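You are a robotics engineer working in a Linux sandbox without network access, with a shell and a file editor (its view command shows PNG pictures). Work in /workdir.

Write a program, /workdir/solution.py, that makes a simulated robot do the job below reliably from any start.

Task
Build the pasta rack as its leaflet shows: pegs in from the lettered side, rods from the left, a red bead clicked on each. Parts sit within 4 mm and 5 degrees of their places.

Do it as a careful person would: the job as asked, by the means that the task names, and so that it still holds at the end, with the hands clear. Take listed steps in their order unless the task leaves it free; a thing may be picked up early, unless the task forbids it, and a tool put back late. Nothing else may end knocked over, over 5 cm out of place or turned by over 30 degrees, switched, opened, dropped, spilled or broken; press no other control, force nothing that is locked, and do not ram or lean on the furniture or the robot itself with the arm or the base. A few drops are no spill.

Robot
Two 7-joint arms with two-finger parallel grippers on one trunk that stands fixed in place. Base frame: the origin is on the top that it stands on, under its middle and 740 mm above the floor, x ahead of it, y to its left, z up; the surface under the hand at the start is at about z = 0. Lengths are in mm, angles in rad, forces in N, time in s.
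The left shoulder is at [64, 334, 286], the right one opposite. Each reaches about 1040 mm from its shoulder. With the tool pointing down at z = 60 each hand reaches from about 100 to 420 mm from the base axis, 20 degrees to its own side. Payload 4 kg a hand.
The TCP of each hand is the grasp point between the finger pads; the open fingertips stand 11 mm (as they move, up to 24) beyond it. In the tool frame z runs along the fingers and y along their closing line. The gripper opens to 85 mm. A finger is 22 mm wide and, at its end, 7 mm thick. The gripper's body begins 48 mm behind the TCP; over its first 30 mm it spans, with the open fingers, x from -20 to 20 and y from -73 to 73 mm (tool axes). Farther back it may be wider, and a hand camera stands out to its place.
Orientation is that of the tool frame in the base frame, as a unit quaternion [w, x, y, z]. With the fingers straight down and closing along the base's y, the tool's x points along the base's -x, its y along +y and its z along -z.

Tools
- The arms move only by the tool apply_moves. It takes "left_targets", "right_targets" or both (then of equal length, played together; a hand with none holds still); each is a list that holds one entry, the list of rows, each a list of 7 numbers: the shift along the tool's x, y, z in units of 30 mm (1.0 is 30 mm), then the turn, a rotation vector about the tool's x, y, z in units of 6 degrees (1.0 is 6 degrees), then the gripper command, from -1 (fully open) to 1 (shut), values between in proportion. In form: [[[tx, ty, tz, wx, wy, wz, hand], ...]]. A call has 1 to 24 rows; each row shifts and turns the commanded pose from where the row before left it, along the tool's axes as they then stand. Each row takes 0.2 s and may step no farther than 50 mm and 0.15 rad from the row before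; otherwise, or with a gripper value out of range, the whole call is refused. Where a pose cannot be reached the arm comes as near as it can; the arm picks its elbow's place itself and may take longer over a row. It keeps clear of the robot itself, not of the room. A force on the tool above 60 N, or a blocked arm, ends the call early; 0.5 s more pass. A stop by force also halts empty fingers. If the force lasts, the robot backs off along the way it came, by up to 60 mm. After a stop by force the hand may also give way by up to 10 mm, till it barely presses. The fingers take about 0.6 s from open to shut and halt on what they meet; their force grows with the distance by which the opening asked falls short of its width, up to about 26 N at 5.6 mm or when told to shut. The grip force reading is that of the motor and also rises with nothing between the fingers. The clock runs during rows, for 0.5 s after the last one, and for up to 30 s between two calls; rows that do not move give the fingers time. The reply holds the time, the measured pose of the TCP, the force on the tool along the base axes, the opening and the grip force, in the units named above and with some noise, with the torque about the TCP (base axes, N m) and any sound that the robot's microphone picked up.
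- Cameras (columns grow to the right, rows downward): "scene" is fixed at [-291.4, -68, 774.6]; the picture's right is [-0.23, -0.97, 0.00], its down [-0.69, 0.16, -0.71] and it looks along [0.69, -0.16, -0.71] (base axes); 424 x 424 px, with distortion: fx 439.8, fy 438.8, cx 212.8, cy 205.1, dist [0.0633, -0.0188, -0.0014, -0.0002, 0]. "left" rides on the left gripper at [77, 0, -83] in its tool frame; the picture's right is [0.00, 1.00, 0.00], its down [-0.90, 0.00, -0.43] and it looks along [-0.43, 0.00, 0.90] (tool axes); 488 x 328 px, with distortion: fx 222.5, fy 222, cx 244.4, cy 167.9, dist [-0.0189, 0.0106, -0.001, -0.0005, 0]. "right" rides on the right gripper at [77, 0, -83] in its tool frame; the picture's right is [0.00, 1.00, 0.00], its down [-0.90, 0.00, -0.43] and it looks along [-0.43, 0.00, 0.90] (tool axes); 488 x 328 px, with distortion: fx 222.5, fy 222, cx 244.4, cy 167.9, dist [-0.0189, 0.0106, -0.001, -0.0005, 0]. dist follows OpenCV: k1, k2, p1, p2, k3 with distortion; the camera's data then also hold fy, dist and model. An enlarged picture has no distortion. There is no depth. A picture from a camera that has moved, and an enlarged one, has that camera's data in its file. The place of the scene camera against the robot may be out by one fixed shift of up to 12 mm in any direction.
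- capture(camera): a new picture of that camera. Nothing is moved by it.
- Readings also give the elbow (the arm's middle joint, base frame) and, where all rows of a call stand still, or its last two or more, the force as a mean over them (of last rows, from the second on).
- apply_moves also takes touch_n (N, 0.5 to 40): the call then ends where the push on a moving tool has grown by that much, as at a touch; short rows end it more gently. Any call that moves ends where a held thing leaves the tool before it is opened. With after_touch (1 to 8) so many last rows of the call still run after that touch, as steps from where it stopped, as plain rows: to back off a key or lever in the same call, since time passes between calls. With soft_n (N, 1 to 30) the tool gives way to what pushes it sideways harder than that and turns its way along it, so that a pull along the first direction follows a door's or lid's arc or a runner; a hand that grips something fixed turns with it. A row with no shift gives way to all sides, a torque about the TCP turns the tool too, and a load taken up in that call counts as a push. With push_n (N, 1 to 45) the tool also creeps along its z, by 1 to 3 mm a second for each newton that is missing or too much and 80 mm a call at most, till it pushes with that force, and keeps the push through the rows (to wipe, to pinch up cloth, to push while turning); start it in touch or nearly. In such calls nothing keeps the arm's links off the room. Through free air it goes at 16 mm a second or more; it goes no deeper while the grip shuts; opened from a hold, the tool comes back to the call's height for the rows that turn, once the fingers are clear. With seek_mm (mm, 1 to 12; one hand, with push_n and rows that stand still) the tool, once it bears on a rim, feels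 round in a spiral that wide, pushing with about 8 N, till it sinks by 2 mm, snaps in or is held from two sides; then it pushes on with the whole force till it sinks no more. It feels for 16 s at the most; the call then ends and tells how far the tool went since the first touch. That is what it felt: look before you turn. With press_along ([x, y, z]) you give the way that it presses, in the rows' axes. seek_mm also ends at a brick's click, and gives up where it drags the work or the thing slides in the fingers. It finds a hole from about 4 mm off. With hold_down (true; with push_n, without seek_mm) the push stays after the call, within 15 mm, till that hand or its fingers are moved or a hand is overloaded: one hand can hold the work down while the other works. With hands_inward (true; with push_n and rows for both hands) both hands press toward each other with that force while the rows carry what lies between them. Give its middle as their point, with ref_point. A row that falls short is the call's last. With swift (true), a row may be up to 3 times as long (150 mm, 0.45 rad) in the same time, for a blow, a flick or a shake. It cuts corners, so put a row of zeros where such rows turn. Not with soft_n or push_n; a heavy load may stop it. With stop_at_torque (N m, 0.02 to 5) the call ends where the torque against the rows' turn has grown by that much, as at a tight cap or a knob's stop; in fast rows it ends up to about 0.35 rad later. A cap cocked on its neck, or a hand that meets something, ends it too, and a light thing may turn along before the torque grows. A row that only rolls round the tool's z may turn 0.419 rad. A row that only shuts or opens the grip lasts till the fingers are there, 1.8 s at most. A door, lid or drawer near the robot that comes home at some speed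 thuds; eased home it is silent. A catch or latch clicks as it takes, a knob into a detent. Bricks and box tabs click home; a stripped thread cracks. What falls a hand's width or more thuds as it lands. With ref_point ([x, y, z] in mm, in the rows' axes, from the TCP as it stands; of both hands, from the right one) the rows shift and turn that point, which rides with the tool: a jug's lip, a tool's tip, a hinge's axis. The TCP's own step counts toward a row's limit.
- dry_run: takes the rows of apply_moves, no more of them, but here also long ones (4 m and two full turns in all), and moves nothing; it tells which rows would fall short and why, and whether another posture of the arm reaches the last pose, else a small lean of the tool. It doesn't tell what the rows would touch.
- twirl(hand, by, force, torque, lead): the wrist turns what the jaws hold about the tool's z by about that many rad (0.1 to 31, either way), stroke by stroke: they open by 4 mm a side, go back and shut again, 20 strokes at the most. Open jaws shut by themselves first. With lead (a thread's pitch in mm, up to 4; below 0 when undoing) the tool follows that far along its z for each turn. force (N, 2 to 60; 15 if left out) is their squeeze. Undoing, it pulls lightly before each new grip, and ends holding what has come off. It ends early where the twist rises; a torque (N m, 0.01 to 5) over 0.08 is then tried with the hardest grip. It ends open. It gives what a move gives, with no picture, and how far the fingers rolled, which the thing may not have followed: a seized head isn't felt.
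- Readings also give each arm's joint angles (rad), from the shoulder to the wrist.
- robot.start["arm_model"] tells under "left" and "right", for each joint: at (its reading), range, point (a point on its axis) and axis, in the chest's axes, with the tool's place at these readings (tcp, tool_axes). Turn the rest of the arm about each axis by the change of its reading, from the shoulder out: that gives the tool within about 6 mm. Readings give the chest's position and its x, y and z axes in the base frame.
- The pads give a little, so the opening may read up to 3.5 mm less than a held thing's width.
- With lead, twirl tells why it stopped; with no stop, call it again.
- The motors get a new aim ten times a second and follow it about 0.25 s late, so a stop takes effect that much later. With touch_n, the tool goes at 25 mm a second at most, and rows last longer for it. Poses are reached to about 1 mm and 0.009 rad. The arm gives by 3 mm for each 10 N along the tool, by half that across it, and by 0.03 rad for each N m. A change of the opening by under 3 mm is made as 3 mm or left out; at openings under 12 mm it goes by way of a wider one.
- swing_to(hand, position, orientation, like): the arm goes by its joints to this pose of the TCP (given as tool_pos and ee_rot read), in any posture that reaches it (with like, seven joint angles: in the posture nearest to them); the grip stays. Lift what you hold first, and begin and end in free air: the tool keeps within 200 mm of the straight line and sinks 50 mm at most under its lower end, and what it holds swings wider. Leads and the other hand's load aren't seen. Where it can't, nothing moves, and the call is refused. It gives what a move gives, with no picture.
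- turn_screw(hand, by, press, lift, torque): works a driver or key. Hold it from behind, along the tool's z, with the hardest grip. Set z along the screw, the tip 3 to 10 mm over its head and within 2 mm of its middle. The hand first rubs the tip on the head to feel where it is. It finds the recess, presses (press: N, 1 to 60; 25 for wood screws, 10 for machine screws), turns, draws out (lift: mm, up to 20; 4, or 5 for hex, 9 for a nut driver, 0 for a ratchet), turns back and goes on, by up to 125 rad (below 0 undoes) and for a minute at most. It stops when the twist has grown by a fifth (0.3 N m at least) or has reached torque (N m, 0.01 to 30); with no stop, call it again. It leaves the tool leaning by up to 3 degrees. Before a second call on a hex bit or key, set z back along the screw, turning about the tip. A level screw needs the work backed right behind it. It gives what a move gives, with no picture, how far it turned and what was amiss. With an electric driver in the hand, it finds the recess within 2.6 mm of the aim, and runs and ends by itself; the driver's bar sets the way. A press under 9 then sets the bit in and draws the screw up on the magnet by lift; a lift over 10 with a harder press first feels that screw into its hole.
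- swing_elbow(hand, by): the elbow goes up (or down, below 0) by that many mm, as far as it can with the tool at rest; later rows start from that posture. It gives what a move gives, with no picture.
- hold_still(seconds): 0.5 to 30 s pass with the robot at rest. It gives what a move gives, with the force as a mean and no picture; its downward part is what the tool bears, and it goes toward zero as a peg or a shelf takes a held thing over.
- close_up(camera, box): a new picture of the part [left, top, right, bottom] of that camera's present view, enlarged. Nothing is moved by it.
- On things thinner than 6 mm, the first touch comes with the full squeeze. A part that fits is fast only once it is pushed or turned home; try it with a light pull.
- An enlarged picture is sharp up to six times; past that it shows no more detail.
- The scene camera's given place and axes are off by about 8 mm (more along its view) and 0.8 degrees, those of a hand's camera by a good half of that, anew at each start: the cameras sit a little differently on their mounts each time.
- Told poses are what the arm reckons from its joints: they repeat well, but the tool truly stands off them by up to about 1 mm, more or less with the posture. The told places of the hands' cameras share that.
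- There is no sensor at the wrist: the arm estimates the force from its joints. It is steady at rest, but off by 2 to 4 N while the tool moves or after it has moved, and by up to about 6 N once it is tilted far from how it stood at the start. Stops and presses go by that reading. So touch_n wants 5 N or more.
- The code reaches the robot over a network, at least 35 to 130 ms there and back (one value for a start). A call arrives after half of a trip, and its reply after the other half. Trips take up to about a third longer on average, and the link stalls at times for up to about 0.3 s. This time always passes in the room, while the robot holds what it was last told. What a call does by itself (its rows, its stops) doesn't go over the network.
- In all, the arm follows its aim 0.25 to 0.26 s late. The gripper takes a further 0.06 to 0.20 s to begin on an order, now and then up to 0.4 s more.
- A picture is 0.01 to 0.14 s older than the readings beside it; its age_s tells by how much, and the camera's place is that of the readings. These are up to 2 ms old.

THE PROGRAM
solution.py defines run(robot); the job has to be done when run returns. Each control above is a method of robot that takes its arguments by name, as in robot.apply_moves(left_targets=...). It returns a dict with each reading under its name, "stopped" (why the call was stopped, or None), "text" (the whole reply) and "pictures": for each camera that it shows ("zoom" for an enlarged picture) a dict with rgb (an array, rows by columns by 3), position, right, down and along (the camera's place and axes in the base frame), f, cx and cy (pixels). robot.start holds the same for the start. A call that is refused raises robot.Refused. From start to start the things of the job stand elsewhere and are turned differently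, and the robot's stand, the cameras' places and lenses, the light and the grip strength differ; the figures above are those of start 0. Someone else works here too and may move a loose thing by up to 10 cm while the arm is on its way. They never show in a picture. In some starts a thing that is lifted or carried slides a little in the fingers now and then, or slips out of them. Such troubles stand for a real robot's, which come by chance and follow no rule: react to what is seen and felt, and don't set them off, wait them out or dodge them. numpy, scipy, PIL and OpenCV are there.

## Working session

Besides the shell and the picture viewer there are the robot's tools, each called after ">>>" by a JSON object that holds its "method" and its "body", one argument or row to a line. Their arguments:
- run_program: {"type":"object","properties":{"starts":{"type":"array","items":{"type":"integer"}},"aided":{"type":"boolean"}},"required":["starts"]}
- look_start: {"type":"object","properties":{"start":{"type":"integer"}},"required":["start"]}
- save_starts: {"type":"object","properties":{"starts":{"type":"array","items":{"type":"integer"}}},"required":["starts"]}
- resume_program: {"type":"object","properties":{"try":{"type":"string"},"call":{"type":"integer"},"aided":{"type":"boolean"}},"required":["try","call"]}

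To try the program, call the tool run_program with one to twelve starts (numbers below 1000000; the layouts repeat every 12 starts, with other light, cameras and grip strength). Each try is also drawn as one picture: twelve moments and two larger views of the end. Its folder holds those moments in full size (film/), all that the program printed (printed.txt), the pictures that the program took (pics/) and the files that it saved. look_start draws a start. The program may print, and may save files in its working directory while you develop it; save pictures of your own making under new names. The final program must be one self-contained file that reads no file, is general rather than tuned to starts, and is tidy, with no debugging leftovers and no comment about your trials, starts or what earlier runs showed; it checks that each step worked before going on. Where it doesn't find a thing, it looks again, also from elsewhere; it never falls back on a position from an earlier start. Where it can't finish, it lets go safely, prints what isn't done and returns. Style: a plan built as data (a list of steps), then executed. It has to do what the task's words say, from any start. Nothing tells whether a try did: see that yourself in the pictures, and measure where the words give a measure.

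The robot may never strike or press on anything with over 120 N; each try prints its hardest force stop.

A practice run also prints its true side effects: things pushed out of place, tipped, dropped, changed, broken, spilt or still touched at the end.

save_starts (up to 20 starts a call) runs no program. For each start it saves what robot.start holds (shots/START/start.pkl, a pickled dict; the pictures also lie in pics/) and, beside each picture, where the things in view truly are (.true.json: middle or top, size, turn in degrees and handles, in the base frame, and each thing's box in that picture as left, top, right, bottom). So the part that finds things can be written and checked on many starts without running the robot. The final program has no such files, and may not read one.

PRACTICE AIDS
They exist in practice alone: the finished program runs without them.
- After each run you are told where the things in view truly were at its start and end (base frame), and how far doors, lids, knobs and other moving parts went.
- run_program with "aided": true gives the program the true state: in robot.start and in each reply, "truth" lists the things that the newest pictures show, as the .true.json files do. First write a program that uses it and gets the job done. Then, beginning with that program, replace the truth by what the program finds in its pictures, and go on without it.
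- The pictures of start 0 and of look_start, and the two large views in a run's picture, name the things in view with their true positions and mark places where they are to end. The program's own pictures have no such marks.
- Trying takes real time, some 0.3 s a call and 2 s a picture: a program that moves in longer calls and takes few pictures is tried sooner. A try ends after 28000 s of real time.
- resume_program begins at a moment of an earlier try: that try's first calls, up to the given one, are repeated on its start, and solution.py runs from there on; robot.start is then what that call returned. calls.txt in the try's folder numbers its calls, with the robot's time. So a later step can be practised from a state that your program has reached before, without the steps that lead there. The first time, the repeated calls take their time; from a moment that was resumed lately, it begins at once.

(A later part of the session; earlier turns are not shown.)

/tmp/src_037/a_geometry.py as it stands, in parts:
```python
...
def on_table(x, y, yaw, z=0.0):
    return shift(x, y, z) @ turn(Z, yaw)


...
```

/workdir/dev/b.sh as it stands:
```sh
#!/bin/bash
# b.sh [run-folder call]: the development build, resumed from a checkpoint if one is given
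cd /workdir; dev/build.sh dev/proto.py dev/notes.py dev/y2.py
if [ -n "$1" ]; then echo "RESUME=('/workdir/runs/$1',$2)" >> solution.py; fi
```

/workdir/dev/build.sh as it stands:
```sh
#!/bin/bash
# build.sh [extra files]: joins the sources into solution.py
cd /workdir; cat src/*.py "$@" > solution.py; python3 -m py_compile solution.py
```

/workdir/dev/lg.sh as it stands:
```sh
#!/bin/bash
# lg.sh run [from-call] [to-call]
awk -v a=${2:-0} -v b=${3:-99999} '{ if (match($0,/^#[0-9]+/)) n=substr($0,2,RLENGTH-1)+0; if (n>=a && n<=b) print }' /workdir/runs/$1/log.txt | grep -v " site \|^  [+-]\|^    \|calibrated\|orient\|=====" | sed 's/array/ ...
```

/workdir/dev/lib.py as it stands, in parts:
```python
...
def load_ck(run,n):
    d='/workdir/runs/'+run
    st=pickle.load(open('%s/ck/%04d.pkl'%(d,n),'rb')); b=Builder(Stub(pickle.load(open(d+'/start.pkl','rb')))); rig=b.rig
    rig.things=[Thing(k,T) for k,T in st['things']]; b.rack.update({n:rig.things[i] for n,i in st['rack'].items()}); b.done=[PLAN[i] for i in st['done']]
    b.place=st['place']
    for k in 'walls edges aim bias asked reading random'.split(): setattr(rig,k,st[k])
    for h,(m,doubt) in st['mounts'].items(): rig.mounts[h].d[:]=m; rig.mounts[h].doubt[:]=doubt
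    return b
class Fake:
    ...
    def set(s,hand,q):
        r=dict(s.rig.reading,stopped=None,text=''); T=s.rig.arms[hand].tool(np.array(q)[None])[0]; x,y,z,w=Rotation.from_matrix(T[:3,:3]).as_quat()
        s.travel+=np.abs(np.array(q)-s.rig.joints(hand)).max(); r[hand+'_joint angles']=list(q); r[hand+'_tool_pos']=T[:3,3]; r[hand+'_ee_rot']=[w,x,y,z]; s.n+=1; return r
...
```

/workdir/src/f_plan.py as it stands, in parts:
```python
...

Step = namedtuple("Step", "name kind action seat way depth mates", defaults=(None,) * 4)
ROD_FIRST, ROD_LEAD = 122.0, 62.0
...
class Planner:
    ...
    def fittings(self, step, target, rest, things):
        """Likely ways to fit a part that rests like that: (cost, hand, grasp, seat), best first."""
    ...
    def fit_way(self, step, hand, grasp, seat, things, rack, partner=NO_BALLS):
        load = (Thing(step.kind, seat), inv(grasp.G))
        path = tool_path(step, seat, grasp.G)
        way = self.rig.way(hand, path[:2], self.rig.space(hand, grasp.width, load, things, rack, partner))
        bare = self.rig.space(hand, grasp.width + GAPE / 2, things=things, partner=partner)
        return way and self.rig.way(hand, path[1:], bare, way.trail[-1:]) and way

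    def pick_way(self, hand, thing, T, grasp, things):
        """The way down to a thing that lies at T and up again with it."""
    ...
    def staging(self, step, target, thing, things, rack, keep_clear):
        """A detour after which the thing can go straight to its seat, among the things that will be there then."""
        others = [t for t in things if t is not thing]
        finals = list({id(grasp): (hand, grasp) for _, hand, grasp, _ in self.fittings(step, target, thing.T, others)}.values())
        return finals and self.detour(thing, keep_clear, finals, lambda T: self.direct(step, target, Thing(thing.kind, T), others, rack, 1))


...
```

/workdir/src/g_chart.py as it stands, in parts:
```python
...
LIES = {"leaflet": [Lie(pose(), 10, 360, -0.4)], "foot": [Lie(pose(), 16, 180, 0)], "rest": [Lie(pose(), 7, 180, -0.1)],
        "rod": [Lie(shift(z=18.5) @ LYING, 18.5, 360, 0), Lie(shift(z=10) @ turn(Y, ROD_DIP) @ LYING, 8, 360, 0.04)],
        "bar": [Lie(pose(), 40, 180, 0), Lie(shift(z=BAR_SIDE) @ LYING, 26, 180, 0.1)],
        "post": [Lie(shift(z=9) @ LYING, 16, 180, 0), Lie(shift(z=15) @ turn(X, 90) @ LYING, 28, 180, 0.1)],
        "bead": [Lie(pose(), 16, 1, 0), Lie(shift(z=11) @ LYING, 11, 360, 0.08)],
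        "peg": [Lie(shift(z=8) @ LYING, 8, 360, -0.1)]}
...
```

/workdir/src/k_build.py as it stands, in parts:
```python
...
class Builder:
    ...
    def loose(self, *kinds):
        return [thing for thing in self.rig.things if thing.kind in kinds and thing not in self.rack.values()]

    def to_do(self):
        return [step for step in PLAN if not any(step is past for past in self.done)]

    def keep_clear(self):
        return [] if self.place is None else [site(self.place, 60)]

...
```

```bash
cd /workdir; cat > /tmp/t10.py <<'EOF'
exec(open('/workdir/dev/lib.py').read())
for k in (-3,-5,-7):
  b=load_ck('037_start22',sorted(int(f[-8:-4]) for f in glob.glob('/workdir/runs/037_start22/ck/*'))[k]); rig=b.rig; pl=b.planner; step=b.to_do()[0]; print(step.name)
  p=b.loose('bead')[0]; m=p.middle; print(m)
  p.T=on_table(m[0],m[1],0)@LIES['bead'][1].T
  th=[t for t in rig.things if t is not p]
  seen=set()
  for c,h,g,seat in pl.fittings(step,b.fitter.seat(step),p.T,th):
    if id(g) in seen: continue
    seen.add(id(g))
    print(round(c,1),h,g.tilt,g.G[:3,2].round(1),g.G[:3,0].round(1),(seat@g.G)[:3,2].round(1),'pick',bool(pl.pick_way(h,p,p.T,g,th)),'fit',bool(pl.fit_way(step,h,g,seat,th,list(b.rack.values()))))
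  print('staging',bool(pl.staging(step,b.fitter.seat(step),p,rig.things,list(b.rack.values()),b.keep_clear())))
EOF
OMP_NUM_THREADS=1 python /tmp/t10.py
```

```text
bead 5
[ 132.62 -303.72   10.5 ]
0.8 right 0 [-1.  0.  0.] [0. 0. 1.] [-0.  0. -1.] pick False fit True
0.8 right 0 [-1.  0.  0.] [ 0.  0. -1.] [-0.  0. -1.] pick False fit True
1.5 right 15 [-1.   0.  -0.3] [-0.3  0.   1. ] [ 0.   0.3 -1. ] pick False fit True
1.5 right 15 [-1.   0.  -0.3] [ 0.3  0.  -1. ] [ 0.   0.3 -1. ] pick False fit True
2.0 right 27 [-0.9  0.  -0.5] [-0.5  0.   0.9] [-0.3  0.5 -0.8] pick False fit True
2.0 right 27 [-0.9  0.  -0.5] [ 0.5  0.  -0.9] [-0.3  0.5 -0.8] pick False fit True
staging True
bead 3
[ 132.62 -303.72   10.5 ]
0.9 right 0 [-1.  0.  0.] [0. 0. 1.] [-0. -0. -1.] pick False fit True
0.9 right 0 [-1.  0.  0.] [ 0.  0. -1.] [-0. -0. -1.] pick False fit True
1.5 right 15 [-1.   0.  -0.3] [-0.3  0.   1. ] [-0.3  0.3 -0.9] pick False fit True
1.5 right 15 [-1.   0.  -0.3] [ 0.3  0.  -1. ] [-0.3  0.3 -0.9] pick False fit True
2.1 right 27 [-0.9  0.  -0.5] [-0.5  0.   0.9] [-0.3  0.5 -0.8] pick False fit True
2.1 right 27 [-0.9  0.  -0.5] [ 0.5  0.  -0.9] [-0.3  0.5 -0.8] pick False fit True
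staging True
bead 2
[ 132.62 -303.72   10.5 ]
0.9 right 0 [-1.  0.  0.] [0. 0. 1.] [-0.3  0.  -0.9] pick False fit True
0.9 right 0 [-1.  0.  0.] [ 0.  0. -1.] [-0.3  0.  -0.9] pick False fit True
1.6 right 15 [-1.   0.  -0.3] [-0.3  0.   1. ] [-0.3  0.3 -0.9] pick False fit True
1.6 right 15 [-1.   0.  -0.3] [ 0.3  0.  -1. ] [-0.3  0.3 -0.9] pick False fit True
2.2 right 27 [-0.9  0.  -0.5] [-0.5  0.   0.9] [-0.5  0.5 -0.7] pick False fit True
2.2 right 27 [-0.9  0.  -0.5] [ 0.5  0.  -0.9] [-0.5  0.5 -0.7] pick False fit True
staging True
```

```bash
cd /workdir; dev/b.sh; tail -3 solution.py
```

```text
    except Exception:
        log(traceback.format_exc()); print(traceback.format_exc()[-900:])
    print('t=%.0f calls %d cpu %.0f'%(b.rig.reading['clock'],robot.n,time.process_time()))
```

>>> {"method": "run_program", "body": {
  "starts": [24,25,26,27,28,29,30,31,32,33,34,35]
}}

```text
start 24: the program ran to its end; ended at 447 s after 213 calls; force stops 0; side effects: none; picture: runs/038_start24/film.png
truly, at the start (base frame, mm): rack foot middle [345.0, -319.0, 27.0], turned -145.0 degrees; rack post middle [796.0, -339.0, 9.0], turned 130.0 degrees; cross bar middle [607.0, -434.0, 22.0], turned 23.0 degrees; locking peg middle [681.0, -564.0, 8.0], turned -40.0 degrees; rack post middle [765.0, -438.0, 9.0], turned 148.0 degrees; cross bar middle [889.0, -305.0, 22.0], turned -126.0 degrees; locking peg middle [768.0, -606.0, 8.0], turned -24.0 degrees; drying rod middle [123.0, -183.0, 19.0], turned 53.0 degrees; drying rod middle [151.0, -146.0, 19.0], turned 53.0 degrees; drying rod middle [179.0, -110.0, 19.0], turned 53.0 degrees; drying rod middle [207.0, -73.0, 19.0], turned 53.0 degrees; drying rod middle [234.0, -37.0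, 19.0], turned 53.0 degrees; end bead middle [445.0, -444.0, 11.0], turned 88.0 degrees; end bead middle [500.0, -481.0, 11.0], turned -86.0 degrees; end bead middle [541.0, -509.0, 11.0], turned -122.0 degrees; end bead middle [390.0, -616.0, 11.0], turned 0.0 degrees
truly, at the end (base frame, mm): rack foot middle [390.0, -238.0, 27.0], turned 60.0 degrees; rack post middle [796.0, -339.0, 9.0], turned 130.0 degrees; cross bar middle [607.0, -434.0, 22.0], turned 23.0 degrees; locking peg middle [681.0, -564.0, 8.0], turned -40.0 degrees; rack post middle [333.0, -338.0, 135.0], turned -120.0 degrees; cross bar middle [889.0, -305.0, 22.0], turned -126.0 degrees; locking peg middle [768.0, -606.0, 8.0], turned -24.0 degrees; drying rod middle [123.0, -183.0, 19.0], turned 53.0 degrees; drying rod middle [151.0, -146.0, 19.0], turned 53.0 degrees; drying rod middle [179.0, -110.0, 19.0], turned 53.0 degrees; drying rod middle [207.0, -73.0, 19.0], turned 53.0 degrees; drying rod middle [234.0, -37.0, 19.0], turned 53.0 degrees; end bead middle [286.0, 45.0, 11.0], turned 57.0 degrees; end bead middle [500.0, -481.0, 11.0], turned -86.0 degrees; end bead middle [541.0, -509.0, 11.0], turned -122.0 degrees; end bead middle [390.0, -616.0, 11.0], turned 0.0 degrees
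Traceback (most recent call last):
  File "solution.py", line 2824, in run
    b.build(); b.finish()
    ~~~~~~~^^
  File "solution.py", line 2654, in build
    getattr(self, step.action)(step)
    ~~~~~~~~~~~~~~~~~~~~~~~~~~^^^^^^
  File "solution.py", line 2560, in sink
    self.fit_part(step, self.fitter.sink)
    ~~~~~~~~~~~~~^^^^^^^^^^^^^^^^^^^^^^^^
  File "solution.py", line 2557, in fit_part
    self.inspect([step])
    ~~~~~~~~~~~~^^^^^^^^
  File "solution.py", line 2584, in inspect
    if not any(step.name in past.mates for past in self.done) and self.gone(step):
           ~~~^^^^^^^^^^^^^^^^^^^^^^^^^^^^^^^^^^^^^^^^^^^^^^^
  File "solution.py", line 2584, in <genexpr>
    if not any(step.name in past.mates for past in self.done) and self.gone(step):
               ^^^^^^^^^^^^^^^^^^^^^^^
TypeError: argument of type 'NoneType' is not iterable

t=447 calls 209 cpu 251

start 25: the program ran to its end; ended at 575 s after 288 calls; force stops 0; side effects: none; picture: runs/038_start25/film.png
truly, at the start (base frame, mm): rack foot middle [321.0, 212.0, 27.0], turned 2.0 degrees; rack post middle [595.0, -193.0, 9.0], turned 117.0 degrees; cross bar middle [394.0, -129.0, 22.0], turned -3.0 degrees; locking peg middle [237.0, -266.0, 8.0], turned -107.0 degrees; rack post middle [465.0, -157.0, 9.0], turned 84.0 degrees; cross bar middle [191.0, -44.0, 22.0], turned 96.0 degrees; locking peg middle [380.0, -276.0, 8.0], turned -114.0 degrees; drying rod middle [199.0, 485.0, 19.0], turned -9.0 degrees; drying rod middle [245.0, 478.0, 19.0], turned -9.0 degrees; drying rod middle [290.0, 471.0, 19.0], turned -9.0 degrees; drying rod middle [335.0, 463.0, 19.0], turned -9.0 degrees; drying rod middle [381.0, 456.0, 19.0], turned -9.0 degrees;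 end bead middle [154.0, 76.0, 11.0], turned -164.0 degrees; end bead middle [134.0, -102.0, 11.0], turned 157.0 degrees; end bead middle [267.0, -115.0, 11.0], turned -62.0 degrees; end bead middle [141.0, -166.0, 11.0], turned -160.0 degrees
truly, at the end (base frame, mm): rack foot middle [360.0, 121.0, 27.0], turned -80.0 degrees; rack post middle [595.0, -193.0, 9.0], turned 117.0 degrees; cross bar middle [511.0, -405.0, 22.0], turned -92.0 degrees; locking peg middle [237.0, -266.0, 8.0], turned -107.0 degrees; rack post middle [340.0, 234.0, 135.0], turned 100.0 degrees; cross bar middle [286.0, -180.0, 22.0], turned 97.0 degrees; drying rod middle [199.0, 485.0, 19.0], turned -9.0 degrees; drying rod middle [245.0, 478.0, 19.0], turned -9.0 degrees; drying rod middle [290.0, 471.0, 19.0], turned -9.0 degrees; drying rod middle [335.0, 463.0, 19.0], turned -9.0 degrees; drying rod middle [381.0, 456.0, 19.0], turned -9.0 degrees; end bead middle [154.0, 76.0, 11.0], turned -164.0 degrees; end bead middle [134.0, -102.0, 11.0], turned 157.0 degrees; end bead middle [267.0, -115.0, 11.0], turned -62.0 degrees; end bead middle [141.0, -166.0, 11.0], turned -160.0 degrees; end bead middle [56.0, -147.0, 11.0], turned 46.0 degrees
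left post: something unknown lies in the hand's way
left post: the foot is not where it was
left post: the foot is not where it was
Traceback (most recent call last):
  File "solution.py", line 2824, in run
    b.build(); b.finish()
    ~~~~~~~^^
  File "solution.py", line 2654, in build
    getattr(self, step.action)(step)
    ~~~~~~~~~~~~~~~~~~~~~~~~~~^^^^^^
  File "solution.py", line 2560, in sink
    self.fit_part(step, self.fitter.sink)
    ~~~~~~~~~~~~~^^^^^^^^^^^^^^^^^^^^^^^^
  File "solution.py", line 2557, in fit_part
    self.inspect([step])
    ~~~~~~~~~~~~^^^^^^^^
  File "solution.py", line 2584, in inspect
    if not any(step.name in past.mates for past in self.done) and self.gone(step):
           ~~~^^^^^^^^^^^^^^^^^^^^^^^^^^^^^^^^^^^^^^^^^^^^^^^
  File "solution.py", line 2584, in <genexpr>
    if not any(step.name in past.mates for past in self.done) and self.gone(step):
               ^^^^^^^^^^^^^^^^^^^^^^^
TypeError: argument of type 'NoneType' is not iterable

t=575 calls 288 cpu 262

start 26: the program ran to its end; ended at 437 s after 198 calls; force stops 0; side effects: none; picture: runs/038_start26/film.png
truly, at the start (base frame, mm): rack foot middle [175.0, 62.0, 27.0], turned 102.0 degrees; rack post middle [523.0, -203.0, 9.0], turned 106.0 degrees; cross bar middle [388.0, -260.0, 22.0], turned -3.0 degrees; locking peg middle [186.0, -421.0, 8.0], turned -123.0 degrees; rack post middle [445.0, -300.0, 9.0], turned 90.0 degrees; cross bar middle [310.0, -248.0, 22.0], turned -170.0 degrees; locking peg middle [284.0, -442.0, 8.0], turned -89.0 degrees; drying rod middle [186.0, 454.0, 19.0], turned -21.0 degrees; drying rod middle [229.0, 437.0, 19.0], turned -21.0 degrees; drying rod middle [272.0, 420.0, 19.0], turned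 -21.0 degrees; drying rod middle [315.0, 404.0, 19.0], turned -21.0 degrees; drying rod middle [358.0, 387.0, 19.0], turned -21.0 degrees; end bead middle [228.0, -138.0, 11.0], turned -109.0 degrees; end bead middle [132.0, -155.0, 11.0], turned -39.0 degrees; end bead middle [212.0, -266.0, 11.0], turned 127.0 degrees; end bead middle [30.0, -232.0, 11.0], turned -62.0 degrees
truly, at the end (base frame, mm): rack foot middle [360.0, 90.0, 27.0], turned -80.0 degrees; rack post middle [341.0, 203.0, 135.0], turned 100.0 degrees; cross bar middle [388.0, -260.0, 22.0], turned -3.0 degrees; locking peg middle [186.0, -421.0, 8.0], turned -123.0 degrees; rack post middle [445.0, -300.0, 9.0], turned 90.0 degrees; cross bar middle [310.0, -248.0, 22.0], turned -170.0 degrees; drying rod middle [186.0, 454.0, 19.0], turned -21.0 degrees; drying rod middle [229.0, 437.0, 19.0], turned -21.0 degrees; drying rod middle [272.0, 420.0, 19.0], turned -21.0 degrees; drying rod middle [315.0, 404.0, 19.0], turned -21.0 degrees; drying rod middle [358.0, 387.0, 19.0], turned -21.0 degrees; end bead middle [228.0, -138.0, 11.0], turned -109.0 degrees; end bead middle [132.0, -155.0, 11.0], turned -39.0 degrees; end bead middle [212.0, -266.0, 11.0], turned 127.0 degrees; end bead middle [30.0, -232.0, 11.0], turned -62.0 degrees; end bead middle [219.0, -350.0, 11.0], turned 59.0 degrees
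left post: something unknown lies in the hand's way
Traceback (most recent call last):
  File "solution.py", line 2824, in run
    b.build(); b.finish()
    ~~~~~~~^^
  File "solution.py", line 2654, in build
    getattr(self, step.action)(step)
    ~~~~~~~~~~~~~~~~~~~~~~~~~~^^^^^^
  File "solution.py", line 2560, in sink
    self.fit_part(step, self.fitter.sink)
    ~~~~~~~~~~~~~^^^^^^^^^^^^^^^^^^^^^^^^
  File "solution.py", line 2557, in fit_part
    self.inspect([step])
    ~~~~~~~~~~~~^^^^^^^^
  File "solution.py", line 2584, in inspect
    if not any(step.name in past.mates for past in self.done) and self.gone(step):
           ~~~^^^^^^^^^^^^^^^^^^^^^^^^^^^^^^^^^^^^^^^^^^^^^^^
  File "solution.py", line 2584, in <genexpr>
    if not any(step.name in past.mates for past in self.done) and self.gone(step):
               ^^^^^^^^^^^^^^^^^^^^^^^
TypeError: argument of type 'NoneType' is not iterable

t=437 calls 198 cpu 229

start 27: the program ran to its end; ended at 2073 s after 947 calls; force stops 0; side effects: none; picture: runs/038_start27/film.png
truly, at the start (base frame, mm): rack foot middle [286.0, 207.0, 27.0], turned 19.0 degrees; rack post middle [543.0, -147.0, 9.0], turned 108.0 degrees; cross bar middle [385.0, -182.0, 22.0], turned 4.0 degrees; locking peg middle [308.0, -264.0, 8.0], turned -77.0 degrees; rack post middle [450.0, -240.0, 9.0], turned 88.0 degrees; cross bar middle [323.0, -126.0, 22.0], turned 0.0 degrees; locking peg middle [270.0, -336.0, 8.0], turned -123.0 degrees; drying rod middle [229.0, 479.0, 19.0], turned 2.0 degrees; drying rod middle [275.0, 481.0, 19.0], turned 2.0 degrees; drying rod middle [321.0, 483.0, 19.0], turned 2.0 degrees; drying rod middle [367.0, 485.0, 19.0], turned 2.0 degrees; drying rod middle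 [413.0, 487.0, 19.0], turned 2.0 degrees; end bead middle [222.0, -37.0, 11.0], turned -134.0 degrees; end bead middle [197.0, -118.0, 11.0], turned -104.0 degrees; end bead middle [276.0, -103.0, 11.0], turned -155.0 degrees; end bead middle [107.0, -162.0, 11.0], turned 143.0 degrees
truly, at the end (base frame, mm): rack foot middle [512.0, -213.0, 50.0], turned -137.0 degrees; rack post middle [615.0, -135.0, 142.0], turned 43.0 degrees; cross bar middle [384.0, -182.0, 22.0], turned 4.0 degrees; locking peg middle [308.0, -264.0, 8.0], turned -77.0 degrees; rack post middle [450.0, -240.0, 9.0], turned 88.0 degrees; cross bar middle [323.0, -126.0, 22.0], turned 0.0 degrees; locking peg middle [270.0, -336.0, 8.0], turned -123.0 degrees; drying rod middle [229.0, 479.0, 19.0], turned 2.0 degrees; drying rod middle [275.0, 481.0, 19.0], turned 2.0 degrees; drying rod middle [321.0, 483.0, 19.0], turned 2.0 degrees; drying rod middle [367.0, 485.0, 19.0], turned 2.0 degrees; drying rod middle [413.0, 487.0, 19.0], turned 2.0 degrees; end bead middle [222.0, -37.0, 11.0], turned -134.0 degrees; end bead middle [197.0, -118.0, 11.0], turned -104.0 degrees; end bead middle [276.0, -103.0, 11.0], turned -155.0 degrees; end bead middle [107.0, -162.0, 11.0], turned 143.0 degrees
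left post: the post can't be made out in the fingers
left post: the post can't be made out in the fingers
left post: the right arm was stopped on its way: stopped (right hand): the held thing left the tool; the commanded pose is now the measured one
left post: the foot is not to be found
left post: the foot is not to be found
foot: not all parts are to be found
foot: not all parts are to be found
foot: not all parts are to be found
foot: not all parts are to be found
foot: not all parts are to be found
foot: not all parts are to be found
foot: not all parts are to be found
foot: not all parts are to be found
Not done: foot, left post, right post, left peg, right peg, left cross bar, right cross bar, rod 1, rod 2, rod 3, rod 4, rod 5, bead 1, bead 2, bead 3, bead 4, bead 5, last look
t=2073 calls 945 cpu 774

start 28: the program ran to its end; ended at 852 s after 342 calls; force stops 0; side effects: none; picture: runs/038_start28/film.png
truly, at the start (base frame, mm): rack foot middle [282.0, 182.0, 27.0], turned 16.0 degrees; rack post middle [528.0, -208.0, 9.0], turned 101.0 degrees; cross bar middle [390.0, -105.0, 22.0], turned 1.0 degrees; locking peg middle [306.0, -298.0, 8.0], turned -86.0 degrees; rack post middle [443.0, -210.0, 9.0], turned 89.0 degrees; cross bar middle [310.0, -153.0, 22.0], turned -5.0 degrees; locking peg middle [260.0, -361.0, 8.0], turned -83.0 degrees; drying rod middle [169.0, 493.0, 19.0], turned 9.0 degrees; drying rod middle [214.0, 500.0, 19.0], turned 9.0 degrees; drying rod middle [260.0, 507.0, 19.0], turned 9.0 degrees; drying rod middle [305.0, 514.0, 19.0], turned 9.0 degrees; drying rod middle [351.0, 521.0, 19.0], turned 9.0 degrees; end bead middle [172.0, 1.0, 11.0], turned 11.0 degrees; end bead middle [237.0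, -43.0, 11.0], turned -21.0 degrees; end bead middle [125.0, -43.0, 11.0], turned -134.0 degrees; end bead middle [171.0, -148.0, 11.0], turned -18.0 degrees
truly, at the end (base frame, mm): rack foot middle [366.0, 178.0, 27.0], turned -100.0 degrees; rack post middle [528.0, -208.0, 9.0], turned 101.0 degrees; cross bar middle [390.0, -105.0, 22.0], turned 1.0 degrees; locking peg middle [306.0, -298.0, 8.0], turned -86.0 degrees; rack post middle [385.0, 291.0, 135.0], turned 80.0 degrees; cross bar middle [310.0, -153.0, 22.0], turned -5.0 degrees; locking peg middle [260.0, -361.0, 8.0], turned -83.0 degrees; drying rod middle [169.0, 493.0, 19.0], turned 9.0 degrees; drying rod middle [214.0, 500.0, 19.0], turned 9.0 degrees; drying rod middle [260.0, 507.0, 19.0], turned 9.0 degrees; drying rod middle [305.0, 514.0, 19.0], turned 9.0 degrees; drying rod middle [351.0, 521.0, 19.0], turned 9.0 degrees; end bead middle [172.0, 1.0, 11.0], turned 11.0 degrees; end bead middle [237.0, -43.0, 11.0], turned -21.0 degrees; end bead middle [125.0, -43.0, 11.0], turned -134.0 degrees; end bead middle [171.0, -148.0, 11.0], turned -18.0 degrees
foot: not all parts are to be found
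left post: something unknown lies in the hand's way
left post: something unknown lies in the hand's way
Traceback (most recent call last):
  File "solution.py", line 2824, in run
    b.build(); b.finish()
    ~~~~~~~^^
  File "solution.py", line 2654, in build
    getattr(self, step.action)(step)
    ~~~~~~~~~~~~~~~~~~~~~~~~~~^^^^^^
  File "solution.py", line 2560, in sink
    self.fit_part(step, self.fitter.sink)
    ~~~~~~~~~~~~~^^^^^^^^^^^^^^^^^^^^^^^^
  File "solution.py", line 2557, in fit_part
    self.inspect([step])
    ~~~~~~~~~~~~^^^^^^^^
  File "solution.py", line 2584, in inspect
    if not any(step.name in past.mates for past in self.done) and self.gone(step):
           ~~~^^^^^^^^^^^^^^^^^^^^^^^^^^^^^^^^^^^^^^^^^^^^^^^
  File "solution.py", line 2584, in <genexpr>
    if not any(step.name in past.mates for past in self.done) and self.gone(step):
               ^^^^^^^^^^^^^^^^^^^^^^^
TypeError: argument of type 'NoneType' is not iterable

t=852 calls 342 cpu 369

start 29: the program ran to its end; ended at 1235 s after 621 calls; force stops 0; side effects: none; picture: runs/038_start29/film.png
truly, at the start (base frame, mm): rack foot middle [284.0, 451.0, 27.0], turned 3.0 degrees; rack post middle [604.0, 25.0, 9.0], turned 52.0 degrees; cross bar middle [331.0, 246.0, 22.0], turned 20.0 degrees; locking peg middle [260.0, -4.0, 8.0], turned -124.0 degrees; rack post middle [398.0, 4.0, 9.0], turned 79.0 degrees; cross bar middle [453.0, -228.0, 22.0], turned 86.0 degrees; locking peg middle [245.0, -162.0, 8.0], turned -111.0 degrees; drying rod middle [199.0, 764.0, 19.0], turned -22.0 degrees; drying rod middle [242.0, 747.0, 19.0], turned -22.0 degrees; drying rod middle [285.0, 730.0, 19.0], turned -22.0 degrees; drying rod middle [328.0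, 713.0, 19.0], turned -22.0 degrees; drying rod middle [371.0, 697.0, 19.0], turned -22.0 degrees; end bead middle [249.0, 234.0, 11.0], turned 134.0 degrees; end bead middle [244.0, 116.0, 11.0], turned -106.0 degrees; end bead middle [198.0, 87.0, 11.0], turned -75.0 degrees; end bead middle [148.0, -5.0, 11.0], turned -121.0 degrees
truly, at the end (base frame, mm): rack foot middle [359.0, 331.0, 27.0], turned -80.0 degrees; rack post middle [355.0, 302.0, 56.0], turned 9.0 degrees; cross bar middle [465.0, -44.0, 22.0], turned -10.0 degrees; locking peg middle [260.0, -4.0, 8.0], turned -124.0 degrees; rack post middle [338.0, 445.0, 135.0], turned -80.0 degrees; cross bar middle [453.0, -228.0, 22.0], turned 86.0 degrees; locking peg middle [245.0, -162.0, 8.0], turned -111.0 degrees; drying rod middle [199.0, 764.0, 19.0], turned -22.0 degrees; drying rod middle [242.0, 747.0, 19.0], turned -22.0 degrees; drying rod middle [285.0, 730.0, 19.0], turned -22.0 degrees; drying rod middle [328.0, 713.0, 19.0], turned -22.0 degrees; drying rod middle [371.0, 697.0, 19.0], turned -22.0 degrees; end bead middle [105.0, 180.0, 11.0], turned 134.0 degrees; end bead middle [244.0, 116.0, 11.0], turned -106.0 degrees; end bead middle [198.0, 87.0, 11.0], turned -75.0 degrees; end bead middle [148.0, -5.0, 11.0], turned -121.0 degrees
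left post: the post can't be made out in the fingers
left post: the post can't be made out in the fingers
left post: the post can't be made out in the fingers
left post: the post can't be made out in the fingers
left post: the post can't be made out in the fingers
left post: the left arm was stopped on its way: stopped (left hand): the held thing left the tool; the commanded pose is now the measured one
left post: the post can't be made out in the fingers
Traceback (most recent call last):
  File "solution.py", line 2824, in run
    b.build(); b.finish()
    ~~~~~~~^^
  File "solution.py", line 2654, in build
    getattr(self, step.action)(step)
    ~~~~~~~~~~~~~~~~~~~~~~~~~~^^^^^^
  File "solution.py", line 2560, in sink
    self.fit_part(step, self.fitter.sink)
    ~~~~~~~~~~~~~^^^^^^^^^^^^^^^^^^^^^^^^
  File "solution.py", line 2557, in fit_part
    self.inspect([step])
    ~~~~~~~~~~~~^^^^^^^^
  File "solution.py", line 2584, in inspect
    if not any(step.name in past.mates for past in self.done) and self.gone(step):
           ~~~^^^^^^^^^^^^^^^^^^^^^^^^^^^^^^^^^^^^^^^^^^^^^^^
  File "solution.py", line 2584, in <genexpr>
    if not any(step.name in past.mates for past in self.done) and self.gone(step):
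               ^^^^^^^^^^^^^^^^^^^^^^^
TypeError: argument of type 'NoneType' is not iterable

t=1235 calls 621 cpu 356

start 30: the program ran to its end; ended at 1346 s after 783 calls; force stops 0; side effects: none; picture: runs/038_start30/film.png
truly, at the start (base frame, mm): rack foot middle [206.0, 55.0, 27.0], turned 108.0 degrees; rack post middle [492.0, -290.0, 9.0], turned 91.0 degrees; cross bar middle [583.0, -330.0, 22.0], turned 164.0 degrees; locking peg middle [359.0, -301.0, 8.0], turned -77.0 degrees; rack post middle [445.0, -300.0, 9.0], turned 90.0 degrees; cross bar middle [375.0, -143.0, 22.0], turned -12.0 degrees; locking peg middle [366.0, -399.0, 8.0], turned -113.0 degrees; drying rod middle [152.0, 410.0, 19.0], turned 5.0 degrees; drying rod middle [197.0, 414.0, 19.0], turned 5.0 degrees; drying rod middle [243.0, 418.0, 19.0], turned 5.0 degrees; drying rod middle [289.0, 422.0, 19.0], turned 5.0 degrees; drying rod middle [335.0, 426.0, 19.0], turned 5.0 degrees; end bead middle [255.0, -172.0, 11.0], turned -137.0 degrees; end bead middle [187.0, -147.0, 11.0], turned -73.0 degrees; end bead middle [124.0, -201.0, 11.0], turned 60.0 degrees; end bead middle [228.0, -318.0, 11.0], turned -8.0 degrees
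truly, at the end (base frame, mm): rack foot middle [361.0, 0.0, 27.0], turned -90.0 degrees; rack post middle [492.0, -290.0, 9.0], turned 91.0 degrees; cross bar middle [645.0, -270.0, 22.0], turned -166.0 degrees; locking peg middle [285.0, -585.0, 8.0], turned -108.0 degrees; rack post middle [445.0, -300.0, 9.0], turned 90.0 degrees; cross bar middle [600.0, -404.0, 22.0], turned 21.0 degrees; locking peg middle [600.0, -585.0, 8.0], turned -52.0 degrees; drying rod middle [152.0, 410.0, 19.0], turned 5.0 degrees; drying rod middle [197.0, 414.0, 19.0], turned 5.0 degrees; drying rod middle [243.0, 418.0, 19.0], turned 5.0 degrees; drying rod middle [289.0, 422.0, 19.0], turned 5.0 degrees; drying rod middle [335.0, 426.0, 19.0], turned 5.0 degrees; end bead middle [255.0, -172.0, 11.0], turned -137.0 degrees; end bead middle [187.0, -147.0, 11.0], turned -73.0 degrees; end bead middle [124.0, -201.0, 11.0], turned 60.0 degrees; end bead middle [228.0, -318.0, 11.0], turned -8.0 degrees
left post: no post can be brought to its seat
left post: no post can be brought to its seat
left post: no post can be brought to its seat
left post: no post can be brought to its seat
left post: no post can be brought to its seat
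left post: no post can be brought to its seat
left post: no post can be brought to its seat
left post: no post can be brought to its seat
Not done: left post, right post, left peg, right peg, left cross bar, right cross bar, rod 1, rod 2, rod 3, rod 4, rod 5, bead 1, bead 2, bead 3, bead 4, bead 5, last look
t=1346 calls 781 cpu 430

start 31: the program ran to its end; ended at 406 s after 187 calls; force stops 0; side effects: none; picture: runs/038_start31/film.png
truly, at the start (base frame, mm): rack foot middle [258.0, 317.0, 27.0], turned -92.0 degrees; rack post middle [555.0, 18.0, 9.0], turned 79.0 degrees; cross bar middle [251.0, 22.0, 22.0], turned 3.0 degrees; locking peg middle [257.0, -132.0, 8.0], turned -110.0 degrees; rack post middle [359.0, -11.0, 9.0], turned 103.0 degrees; cross bar middle [223.0, -289.0, 22.0], turned 60.0 degrees; locking peg middle [190.0, -196.0, 8.0], turned -92.0 degrees; drying rod middle [172.0, 680.0, 19.0], turned -1.0 degrees; drying rod middle [217.0, 679.0, 19.0], turned -1.0 degrees; drying rod middle [263.0, 678.0, 19.0], turned -1.0 degrees; drying rod middle [309.0, 677.0, 19.0], turned -1.0 degrees; drying rod middle [355.0, 676.0, 19.0], turned -1.0 degrees; end bead middle [173.0, 103.0, 11.0], turned 11.0 degrees; end bead middle [51.0, 85.0, 11.0], turned -31.0 degrees; end bead middle [146.0, 48.0, 11.0], turned -134.0 degrees; rod rest middle [264.0, 680.0, 10.0], turned -91.0 degrees
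truly, at the end (base frame, mm): rack foot middle [330.0, 301.0, 27.0], turned -90.0 degrees; rack post middle [329.0, 416.0, 135.0], turned 90.0 degrees; cross bar middle [251.0, 22.0, 22.0], turned 3.0 degrees; locking peg middle [257.0, -132.0, 8.0], turned -110.0 degrees; rack post middle [359.0, -11.0, 9.0], turned 103.0 degrees; cross bar middle [223.0, -289.0, 22.0], turned 60.0 degrees; locking peg middle [190.0, -196.0, 8.0], turned -92.0 degrees; drying rod middle [172.0, 680.0, 19.0], turned -1.0 degrees; drying rod middle [217.0, 679.0, 19.0], turned -1.0 degrees; drying rod middle [263.0, 678.0, 19.0], turned -1.0 degrees; drying rod middle [309.0, 677.0, 19.0], turned -1.0 degrees; drying rod middle [355.0, 676.0, 19.0], turned -1.0 degrees; end bead middle [121.0, 186.0, 11.0], turned -178.0 degrees; end bead middle [173.0, 103.0, 11.0], turned 11.0 degrees; end bead middle [51.0, 85.0, 11.0], turned -31.0 degrees; end bead middle [146.0, 48.0, 11.0], turned -134.0 degrees
Traceback (most recent call last):
  File "solution.py", line 2824, in run
    b.build(); b.finish()
    ~~~~~~~^^
  File "solution.py", line 2654, in build
    getattr(self, step.action)(step)
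    ~~~~~~~~~~~~~~~~~~~~~~~~~~^^^^^^
  File "solution.py", line 2560, in sink
    self.fit_part(step, self.fitter.sink)
    ~~~~~~~~~~~~~^^^^^^^^^^^^^^^^^^^^^^^^
  File "solution.py", line 2557, in fit_part
    self.inspect([step])
    ~~~~~~~~~~~~^^^^^^^^
  File "solution.py", line 2584, in inspect
    if not any(step.name in past.mates for past in self.done) and self.gone(step):
           ~~~^^^^^^^^^^^^^^^^^^^^^^^^^^^^^^^^^^^^^^^^^^^^^^^
  File "solution.py", line 2584, in <genexpr>
    if not any(step.name in past.mates for past in self.done) and self.gone(step):
               ^^^^^^^^^^^^^^^^^^^^^^^
TypeError: argument of type 'NoneType' is not iterable

t=406 calls 180 cpu 225

start 32: the program ran to its end; ended at 803 s after 426 calls; force stops 0; side effects: none; picture: runs/038_start32/film.png
truly, at the start (base frame, mm): rack foot middle [244.0, 258.0, 27.0], turned -95.0 degrees; rack post middle [548.0, -122.0, 9.0], turned 64.0 degrees; cross bar middle [422.0, 229.0, 22.0], turned 159.0 degrees; locking peg middle [348.0, -133.0, 8.0], turned -77.0 degrees; rack post middle [426.0, -58.0, 9.0], turned 90.0 degrees; cross bar middle [167.0, -139.0, 22.0], turned 27.0 degrees; locking peg middle [404.0, -233.0, 8.0], turned -61.0 degrees; drying rod middle [178.0, 594.0, 19.0], turned 16.0 degrees; drying rod middle [222.0, 607.0, 19.0], turned 16.0 degrees; drying rod middle [266.0, 619.0, 19.0], turned 16.0 degrees; drying rod middle [310.0, 632.0, 19.0], turned 16.0 degrees; drying rod middle [355.0, 645.0, 19.0], turned 16.0 degrees; end bead middle [64.0, 108.0, 11.0], turned 113.0 degrees; end bead middle [173.0, 34.0, 11.0], turned -102.0 degrees; end bead middle [260.0, -91.0, 11.0], turned -71.0 degrees; end bead middle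 [256.0, -192.0, 11.0], turned -79.0 degrees
truly, at the end (base frame, mm): rack foot middle [270.0, 271.0, 27.0], turned -90.0 degrees; rack post middle [600.0, -179.0, 9.0], turned 95.0 degrees; cross bar middle [422.0, 229.0, 22.0], turned 159.0 degrees; locking peg middle [348.0, -133.0, 8.0], turned -77.0 degrees; rack post middle [426.0, -58.0, 9.0], turned 90.0 degrees; cross bar middle [167.0, -139.0, 22.0], turned 27.0 degrees; locking peg middle [404.0, -233.0, 8.0], turned -61.0 degrees; drying rod middle [178.0, 594.0, 19.0], turned 16.0 degrees; drying rod middle [222.0, 607.0, 19.0], turned 16.0 degrees; drying rod middle [266.0, 619.0, 19.0], turned 16.0 degrees; drying rod middle [310.0, 632.0, 19.0], turned 16.0 degrees; drying rod middle [355.0, 645.0, 19.0], turned 16.0 degrees; end bead middle [64.0, 108.0, 11.0], turned 113.0 degrees; end bead middle [173.0, 34.0, 11.0], turned -102.0 degrees; end bead middle [260.0, -91.0, 11.0], turned -71.0 degrees; end bead middle [256.0, -192.0, 11.0], turned -79.0 degrees
left post: the post can't be made out in the fingers
left post: the post can't be made out in the fingers
left post: the post can't be made out in the fingers
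left post: the post can't be made out in the fingers
left post: the post can't be made out in the fingers
left post: the post can't be made out in the fingers
left post: the post can't be made out in the fingers
left post: the post can't be made out in the fingers
Not done: left post, right post, left peg, right peg, left cross bar, right cross bar, rod 1, rod 2, rod 3, rod 4, rod 5, bead 1, bead 2, bead 3, bead 4, bead 5, last look
t=803 calls 426 cpu 249

start 33: the program ran to its end; ended at 2173 s after 946 calls; force stops 0; side effects: none; picture: runs/038_start33/film.png
truly, at the start (base frame, mm): rack foot middle [265.0, 173.0, 27.0], turned 14.0 degrees; rack post middle [574.0, -193.0, 9.0], turned 117.0 degrees; cross bar middle [334.0, -158.0, 22.0], turned -8.0 degrees; locking peg middle [314.0, -295.0, 8.0], turned -98.0 degrees; rack post middle [428.0, -71.0, 9.0], turned 79.0 degrees; cross bar middle [111.0, -106.0, 22.0], turned -5.0 degrees; locking peg middle [314.0, -367.0, 8.0], turned -60.0 degrees; drying rod middle [165.0, 546.0, 19.0], turned -18.0 degrees; drying rod middle [209.0, 532.0, 19.0], turned -18.0 degrees; drying rod middle [253.0, 518.0, 19.0], turned -18.0 degrees; drying rod middle [297.0, 504.0, 19.0], turned -18.0 degrees; drying rod middle [341.0, 490.0, 19.0], turned -18.0 degrees; end bead middle [218.0, 16.0, 11.0], turned 28.0 degrees; end bead middle [165.0, -100.0, 11.0], turned -64.0 degrees; end bead middle [301.0, -5.0, 11.0], turned 62.0 degrees; end bead middle [257.0, -152.0, 11.0], turned 57.0 degrees
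truly, at the end (base frame, mm): rack foot middle [265.0, 173.0, 27.0], turned 14.0 degrees; rack post middle [574.0, -193.0, 9.0], turned 117.0 degrees; cross bar middle [405.0, -134.0, 22.0], turned -5.0 degrees; locking peg middle [314.0, -295.0, 8.0], turned -98.0 degrees; rack post middle [440.0, -70.0, 9.0], turned 85.0 degrees; cross bar middle [111.0, -106.0, 22.0], turned -5.0 degrees; locking peg middle [314.0, -367.0, 8.0], turned -60.0 degrees; drying rod middle [165.0, 546.0, 19.0], turned -18.0 degrees; drying rod middle [209.0, 532.0, 19.0], turned -18.0 degrees; drying rod middle [253.0, 518.0, 19.0], turned -18.0 degrees; drying rod middle [297.0, 504.0, 19.0], turned -18.0 degrees; drying rod middle [341.0, 490.0, 19.0], turned -18.0 degrees; end bead middle [218.0, 16.0, 11.0], turned 28.0 degrees; end bead middle [165.0, -100.0, 11.0], turned -64.0 degrees; end bead middle [301.0, -5.0, 11.0], turned 62.0 degrees; end bead middle [257.0, -152.0, 11.0], turned 57.0 degrees
foot: not all parts are to be found
foot: not all parts are to be found
foot: something unknown lies in the hand's way
foot: not all parts are to be found
foot: not all parts are to be found
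foot: not all parts are to be found
foot: not all parts are to be found
foot: not all parts are to be found
Not done: foot, left post, right post, left peg, right peg, left cross bar, right cross bar, rod 1, rod 2, rod 3, rod 4, rod 5, bead 1, bead 2, bead 3, bead 4, bead 5, last look
t=2173 calls 945 cpu 876

start 34: the program ran to its end; ended at 319 s after 137 calls; force stops 0; side effects: none; picture: runs/038_start34/film.png
truly, at the start (base frame, mm): rack foot middle [283.0, 58.0, 27.0], turned -94.0 degrees; rack post middle [521.0, -236.0, 9.0], turned 92.0 degrees; cross bar middle [393.0, -183.0, 22.0], turned 2.0 degrees; locking peg middle [250.0, -380.0, 8.0], turned -95.0 degrees; rack post middle [460.0, -289.0, 9.0], turned 92.0 degrees; cross bar middle [334.0, -255.0, 22.0], turned -6.0 degrees; locking peg middle [324.0, -465.0, 8.0], turned -72.0 degrees; drying rod middle [257.0, 393.0, 19.0], turned 0.0 degrees; drying rod middle [303.0, 393.0, 19.0], turned 0.0 degrees; drying rod middle [349.0, 392.0, 19.0], turned 0.0 degrees; drying rod middle [395.0, 392.0, 19.0], turned 0.0 degrees; drying rod middle [441.0, 392.0, 19.0], turned 0.0 degrees; end bead middle [257.0, -128.0, 11.0], turned -57.0 degrees; end bead middle [88.0, -181.0, 11.0], turned -26.0 degrees; end bead middle [146.0, -208.0, 11.0], turned -114.0 degrees; end bead middle [142.0, -350.0, 11.0], turned -123.0 degrees
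truly, at the end (base frame, mm): rack foot middle [283.0, 58.0, 27.0], turned -94.0 degrees; rack post middle [291.0, 173.0, 135.0], turned 86.0 degrees; cross bar middle [393.0, -183.0, 22.0], turned 2.0 degrees; locking peg middle [250.0, -380.0, 8.0], turned -95.0 degrees; rack post middle [460.0, -289.0, 9.0], turned 92.0 degrees; cross bar middle [334.0, -255.0, 22.0], turned -6.0 degrees; locking peg middle [324.0, -465.0, 8.0], turned -72.0 degrees; drying rod middle [257.0, 393.0, 19.0], turned 0.0 degrees; drying rod middle [303.0, 393.0, 19.0], turned 0.0 degrees; drying rod middle [349.0, 392.0, 19.0], turned 0.0 degrees; drying rod middle [395.0, 392.0, 19.0], turned 0.0 degrees; drying rod middle [441.0, 392.0, 19.0], turned 0.0 degrees; end bead middle [257.0, -128.0, 11.0], turned -57.0 degrees; end bead middle [88.0, -181.0, 11.0], turned -26.0 degrees; end bead middle [146.0, -208.0, 11.0], turned -114.0 degrees; end bead middle [133.0, -302.0, 11.0], turned 43.0 degrees
Traceback (most recent call last):
  File "solution.py", line 2824, in run
    b.build(); b.finish()
    ~~~~~~~^^
  File "solution.py", line 2654, in build
    getattr(self, step.action)(step)
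    ~~~~~~~~~~~~~~~~~~~~~~~~~~^^^^^^
  File "solution.py", line 2560, in sink
    self.fit_part(step, self.fitter.sink)
    ~~~~~~~~~~~~~^^^^^^^^^^^^^^^^^^^^^^^^
  File "solution.py", line 2557, in fit_part
    self.inspect([step])
    ~~~~~~~~~~~~^^^^^^^^
  File "solution.py", line 2584, in inspect
    if not any(step.name in past.mates for past in self.done) and self.gone(step):
           ~~~^^^^^^^^^^^^^^^^^^^^^^^^^^^^^^^^^^^^^^^^^^^^^^^
  File "solution.py", line 2584, in <genexpr>
    if not any(step.name in past.mates for past in self.done) and self.gone(step):
               ^^^^^^^^^^^^^^^^^^^^^^^
TypeError: argument of type 'NoneType' is not iterable

t=319 calls 136 cpu 212

start 35: the program ran to its end; ended at 444 s after 227 calls; force stops 0; side effects: none; picture: runs/038_start35/film.png
truly, at the start (base frame, mm): rack foot middle [299.0, 212.0, 27.0], turned -29.0 degrees; rack post middle [291.0, -256.0, 9.0], turned 29.0 degrees; cross bar middle [184.0, -64.0, 22.0], turned -47.0 degrees; locking peg middle [35.0, -154.0, 8.0], turned -135.0 degrees; rack post middle [168.0, -165.0, 9.0], turned 48.0 degrees; cross bar middle [98.0, -20.0, 22.0], turned -39.0 degrees; locking peg middle [18.0, -205.0, 8.0], turned -156.0 degrees; drying rod middle [477.0, 547.0, 19.0], turned -60.0 degrees; drying rod middle [500.0, 507.0, 19.0], turned -60.0 degrees; drying rod middle [523.0, 467.0, 19.0], turned -60.0 degrees; drying rod middle [546.0, 427.0, 19.0], turned -60.0 degrees; drying rod middle [568.0, 387.0, 19.0], turned -60.0 degrees; end bead middle [133.0, 135.0, 11.0], turned -154.0 degrees; end bead middle [43.0, 118.0, 11.0], turned 158.0 degrees; end bead middle [30.0, 173.0, 11.0], turned -134.0 degrees; end bead middle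 [96.0, 72.0, 11.0], turned 175.0 degrees
truly, at the end (base frame, mm): rack foot middle [329.0, 209.0, 27.0], turned -80.0 degrees; rack post middle [291.0, -256.0, 9.0], turned 29.0 degrees; cross bar middle [184.0, -64.0, 22.0], turned -47.0 degrees; locking peg middle [35.0, -154.0, 8.0], turned -135.0 degrees; rack post middle [309.0, 323.0, 135.0], turned -80.0 degrees; cross bar middle [98.0, -20.0, 22.0], turned -39.0 degrees; locking peg middle [18.0, -205.0, 8.0], turned -156.0 degrees; drying rod middle [477.0, 547.0, 19.0], turned -60.0 degrees; drying rod middle [500.0, 507.0, 19.0], turned -60.0 degrees; drying rod middle [523.0, 467.0, 19.0], turned -60.0 degrees; drying rod middle [546.0, 427.0, 19.0], turned -60.0 degrees; drying rod middle [568.0, 387.0, 19.0], turned -60.0 degrees; end bead middle [133.0, 135.0, 11.0], turned -154.0 degrees; end bead middle [43.0, 118.0, 11.0], turned 158.0 degrees; end bead middle [30.0, 173.0, 11.0], turned -134.0 degrees; end bead middle [96.0, 72.0, 11.0], turned 175.0 degrees
Traceback (most recent call last):
  File "solution.py", line 2824, in run
    b.build(); b.finish()
    ~~~~~~~^^
  File "solution.py", line 2654, in build
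    getattr(self, step.action)(step)
    ~~~~~~~~~~~~~~~~~~~~~~~~~~^^^^^^
  File "solution.py", line 2560, in sink
    self.fit_part(step, self.fitter.sink)
    ~~~~~~~~~~~~~^^^^^^^^^^^^^^^^^^^^^^^^
  File "solution.py", line 2557, in fit_part
    self.inspect([step])
    ~~~~~~~~~~~~^^^^^^^^
  File "solution.py", line 2584, in inspect
    if not any(step.name in past.mates for past in self.done) and self.gone(step):
           ~~~^^^^^^^^^^^^^^^^^^^^^^^^^^^^^^^^^^^^^^^^^^^^^^^
  File "solution.py", line 2584, in <genexpr>
    if not any(step.name in past.mates for past in self.done) and self.gone(step):
               ^^^^^^^^^^^^^^^^^^^^^^^
TypeError: argument of type 'NoneType' is not iterable

t=444 calls 227 cpu 280
```

```bash
cd /workdir; sed -i 's/Step = namedtuple("Step", "name kind action seat way depth mates", defaults=(None,) \* 4)/Step = namedtuple("Step", "name kind action seat way depth mates", defaults=(None, None, None, ()))/' src/f_plan.py; for s in 32 29 27; do echo "=== $s"; W=130 dev/lg.sh 038_start$s | grep -A100 "STEP left post" | grep "held\|TROUBLE\|fetch\|sink\|measure foot" | head -14; done
```

```text
=== 32
#139 STEP left post sink 328.0
#139 fetch left post ('right', 47, ([ 17., 0., 109.]), ([ 548., -122., 9.]))
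#152 held post sup 1.00 1.00 n 32 [ 0.17 -0. 0.18 -0.02 0.01 0.02] 
#158 measure foot sup 0.96 0.92 n 148 [ 1.13 -1.13 0. 0. 0. -0.48] 
#158 held post sup 1.00 1.00 n 44 [ 0.21 0.02 0.14 -0.04 0.03 0.03] 
#161 sink -0.2 t=364.6 pos [270.5 370.6 129.6] F [ 0. -0.4 3.6] open 30.0 29.5 
#162 held post sup 1.00 1.00 n 2 [ 1.32 0.06 -1.29 -0.05 0.01 0.05] WIDE
#162 TROUBLE the post can't be made out in the fingers
#176 measure foot sup 0.97 0.96 n 481 [-2.49 1.95 0. 0. 0. 0.19] 
#176 STEP left post sink 393.4
#176 fetch left post ('right', 47, ([ 17., -0., 109.]), ([ 600., -178., 9.]))
#187 held post sup 1.00 1.00 n 32 [ 0.15 -0.07 0.19 0.07 0.01 -0.08] 
#195 measure foot sup 0.94 0.90 n 147 [ 2.46 -1.71 0. 0. 0. -0.2 ] 
#195 held post sup 1.00 1.00 n 43 [ 0.14 -0.07 0.12 0.04 0.02 -0.04] 
=== 29
#184 STEP left post sink 427.6
#184 fetch left post ('left', 47, ([-17., 0., 109.]), ([605., 23., 9.]))
#204 held post sup 1.00 1.00 n 34 [ 0.2 -0.13 0.11 0.13 0.03 -0.13] 
#210 measure foot sup 0.95 0.92 n 223 [ 0.8 0.49 -0. 0. 0. -0.12] 
#210 held post sup 1.00 0.99 n 44 [ 0.2 -0.03 0.02 0.07 0.04 -0.07] 
#215 sink 0.2 t=484.5 pos [335.1 459. 129.1] F [-0.1 -0.1 3.3] open 30.0 43.9 | TOUCH14 | []
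#216 held post sup 1.00 1.00 n 2 [ 1.81 -0.07 -1.76 0.06 0.02 -0.05] WIDE
#216 TROUBLE the post can't be made out in the fingers
#234 measure foot sup 0.98 0.97 n 477 [-0.08 -0.72 0. 0. 0. 0.12] 
#234 STEP left post sink 523.2
#234 fetch left post ('left', 47, ([-17., 0., 109.]), ([601., 44., 9.]))
#245 held post sup 1.00 1.00 n 33 [ 0.12 0.01 0.07 -0.02 0.02 0. ] 
#251 measure foot sup 0.95 0.93 n 223 [ 0.16 0.89 0. 0. 0. -0.08] 
#251 held post sup 0.99 0.98 n 44 [ 0.08 0.06 0.02 -0.06 0.01 0.05] 
=== 27
#117 STEP left post sink 285.9
#117 fetch left post ('right', 47, ([ 17., -0., 109.]), ([ 540., -145., 9.]))
#129 held post sup 1.00 1.00 n 32 [-0.19 0.2 0.01 -0.16 -0.04 0.16] 
#135 measure foot sup 0.95 0.86 n 150 [ 0.06 -0.39 -0. 0. 0. 0.22] 
#135 held post sup 0.98 0.94 n 44 [-0.16 0.28 0.06 -0.19 -0.03 0.17] 
#137 sink -0.5 t=321.9 pos [389. 247.8 127.4] F [-2. 0.7 4.8] open 30.0 25.0 
#138 held post sup 0.98 0.98 n 2 [ 0.04 0.15 -0.05 -0.12 1.83 0.11] WIDE
#138 TROUBLE the post can't be made out in the fingers
#154 measure foot sup 0.94 0.90 n 549 [ 2.78 -0.68 -0. 0. 0. -0.3 ] 
#154 STEP left post sink 356.7
#154 fetch left post ('right', 47, ([ 17., -0., 109.]), ([ 599., -225., 9.]))
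#165 held post sup 1.00 1.00 n 34 [ 0.89 0.18 0.02 -0.16 0.19 0.15] 
#175 measure foot sup 0.91 0.70 n 148 [-2.19 0.54 -0. 0. 0. 0.53] 
#176 held post sup 1.00 1.00 n 78 [ 0.89 0.42 -0.6 -0.19 0.26 0.18] 
```

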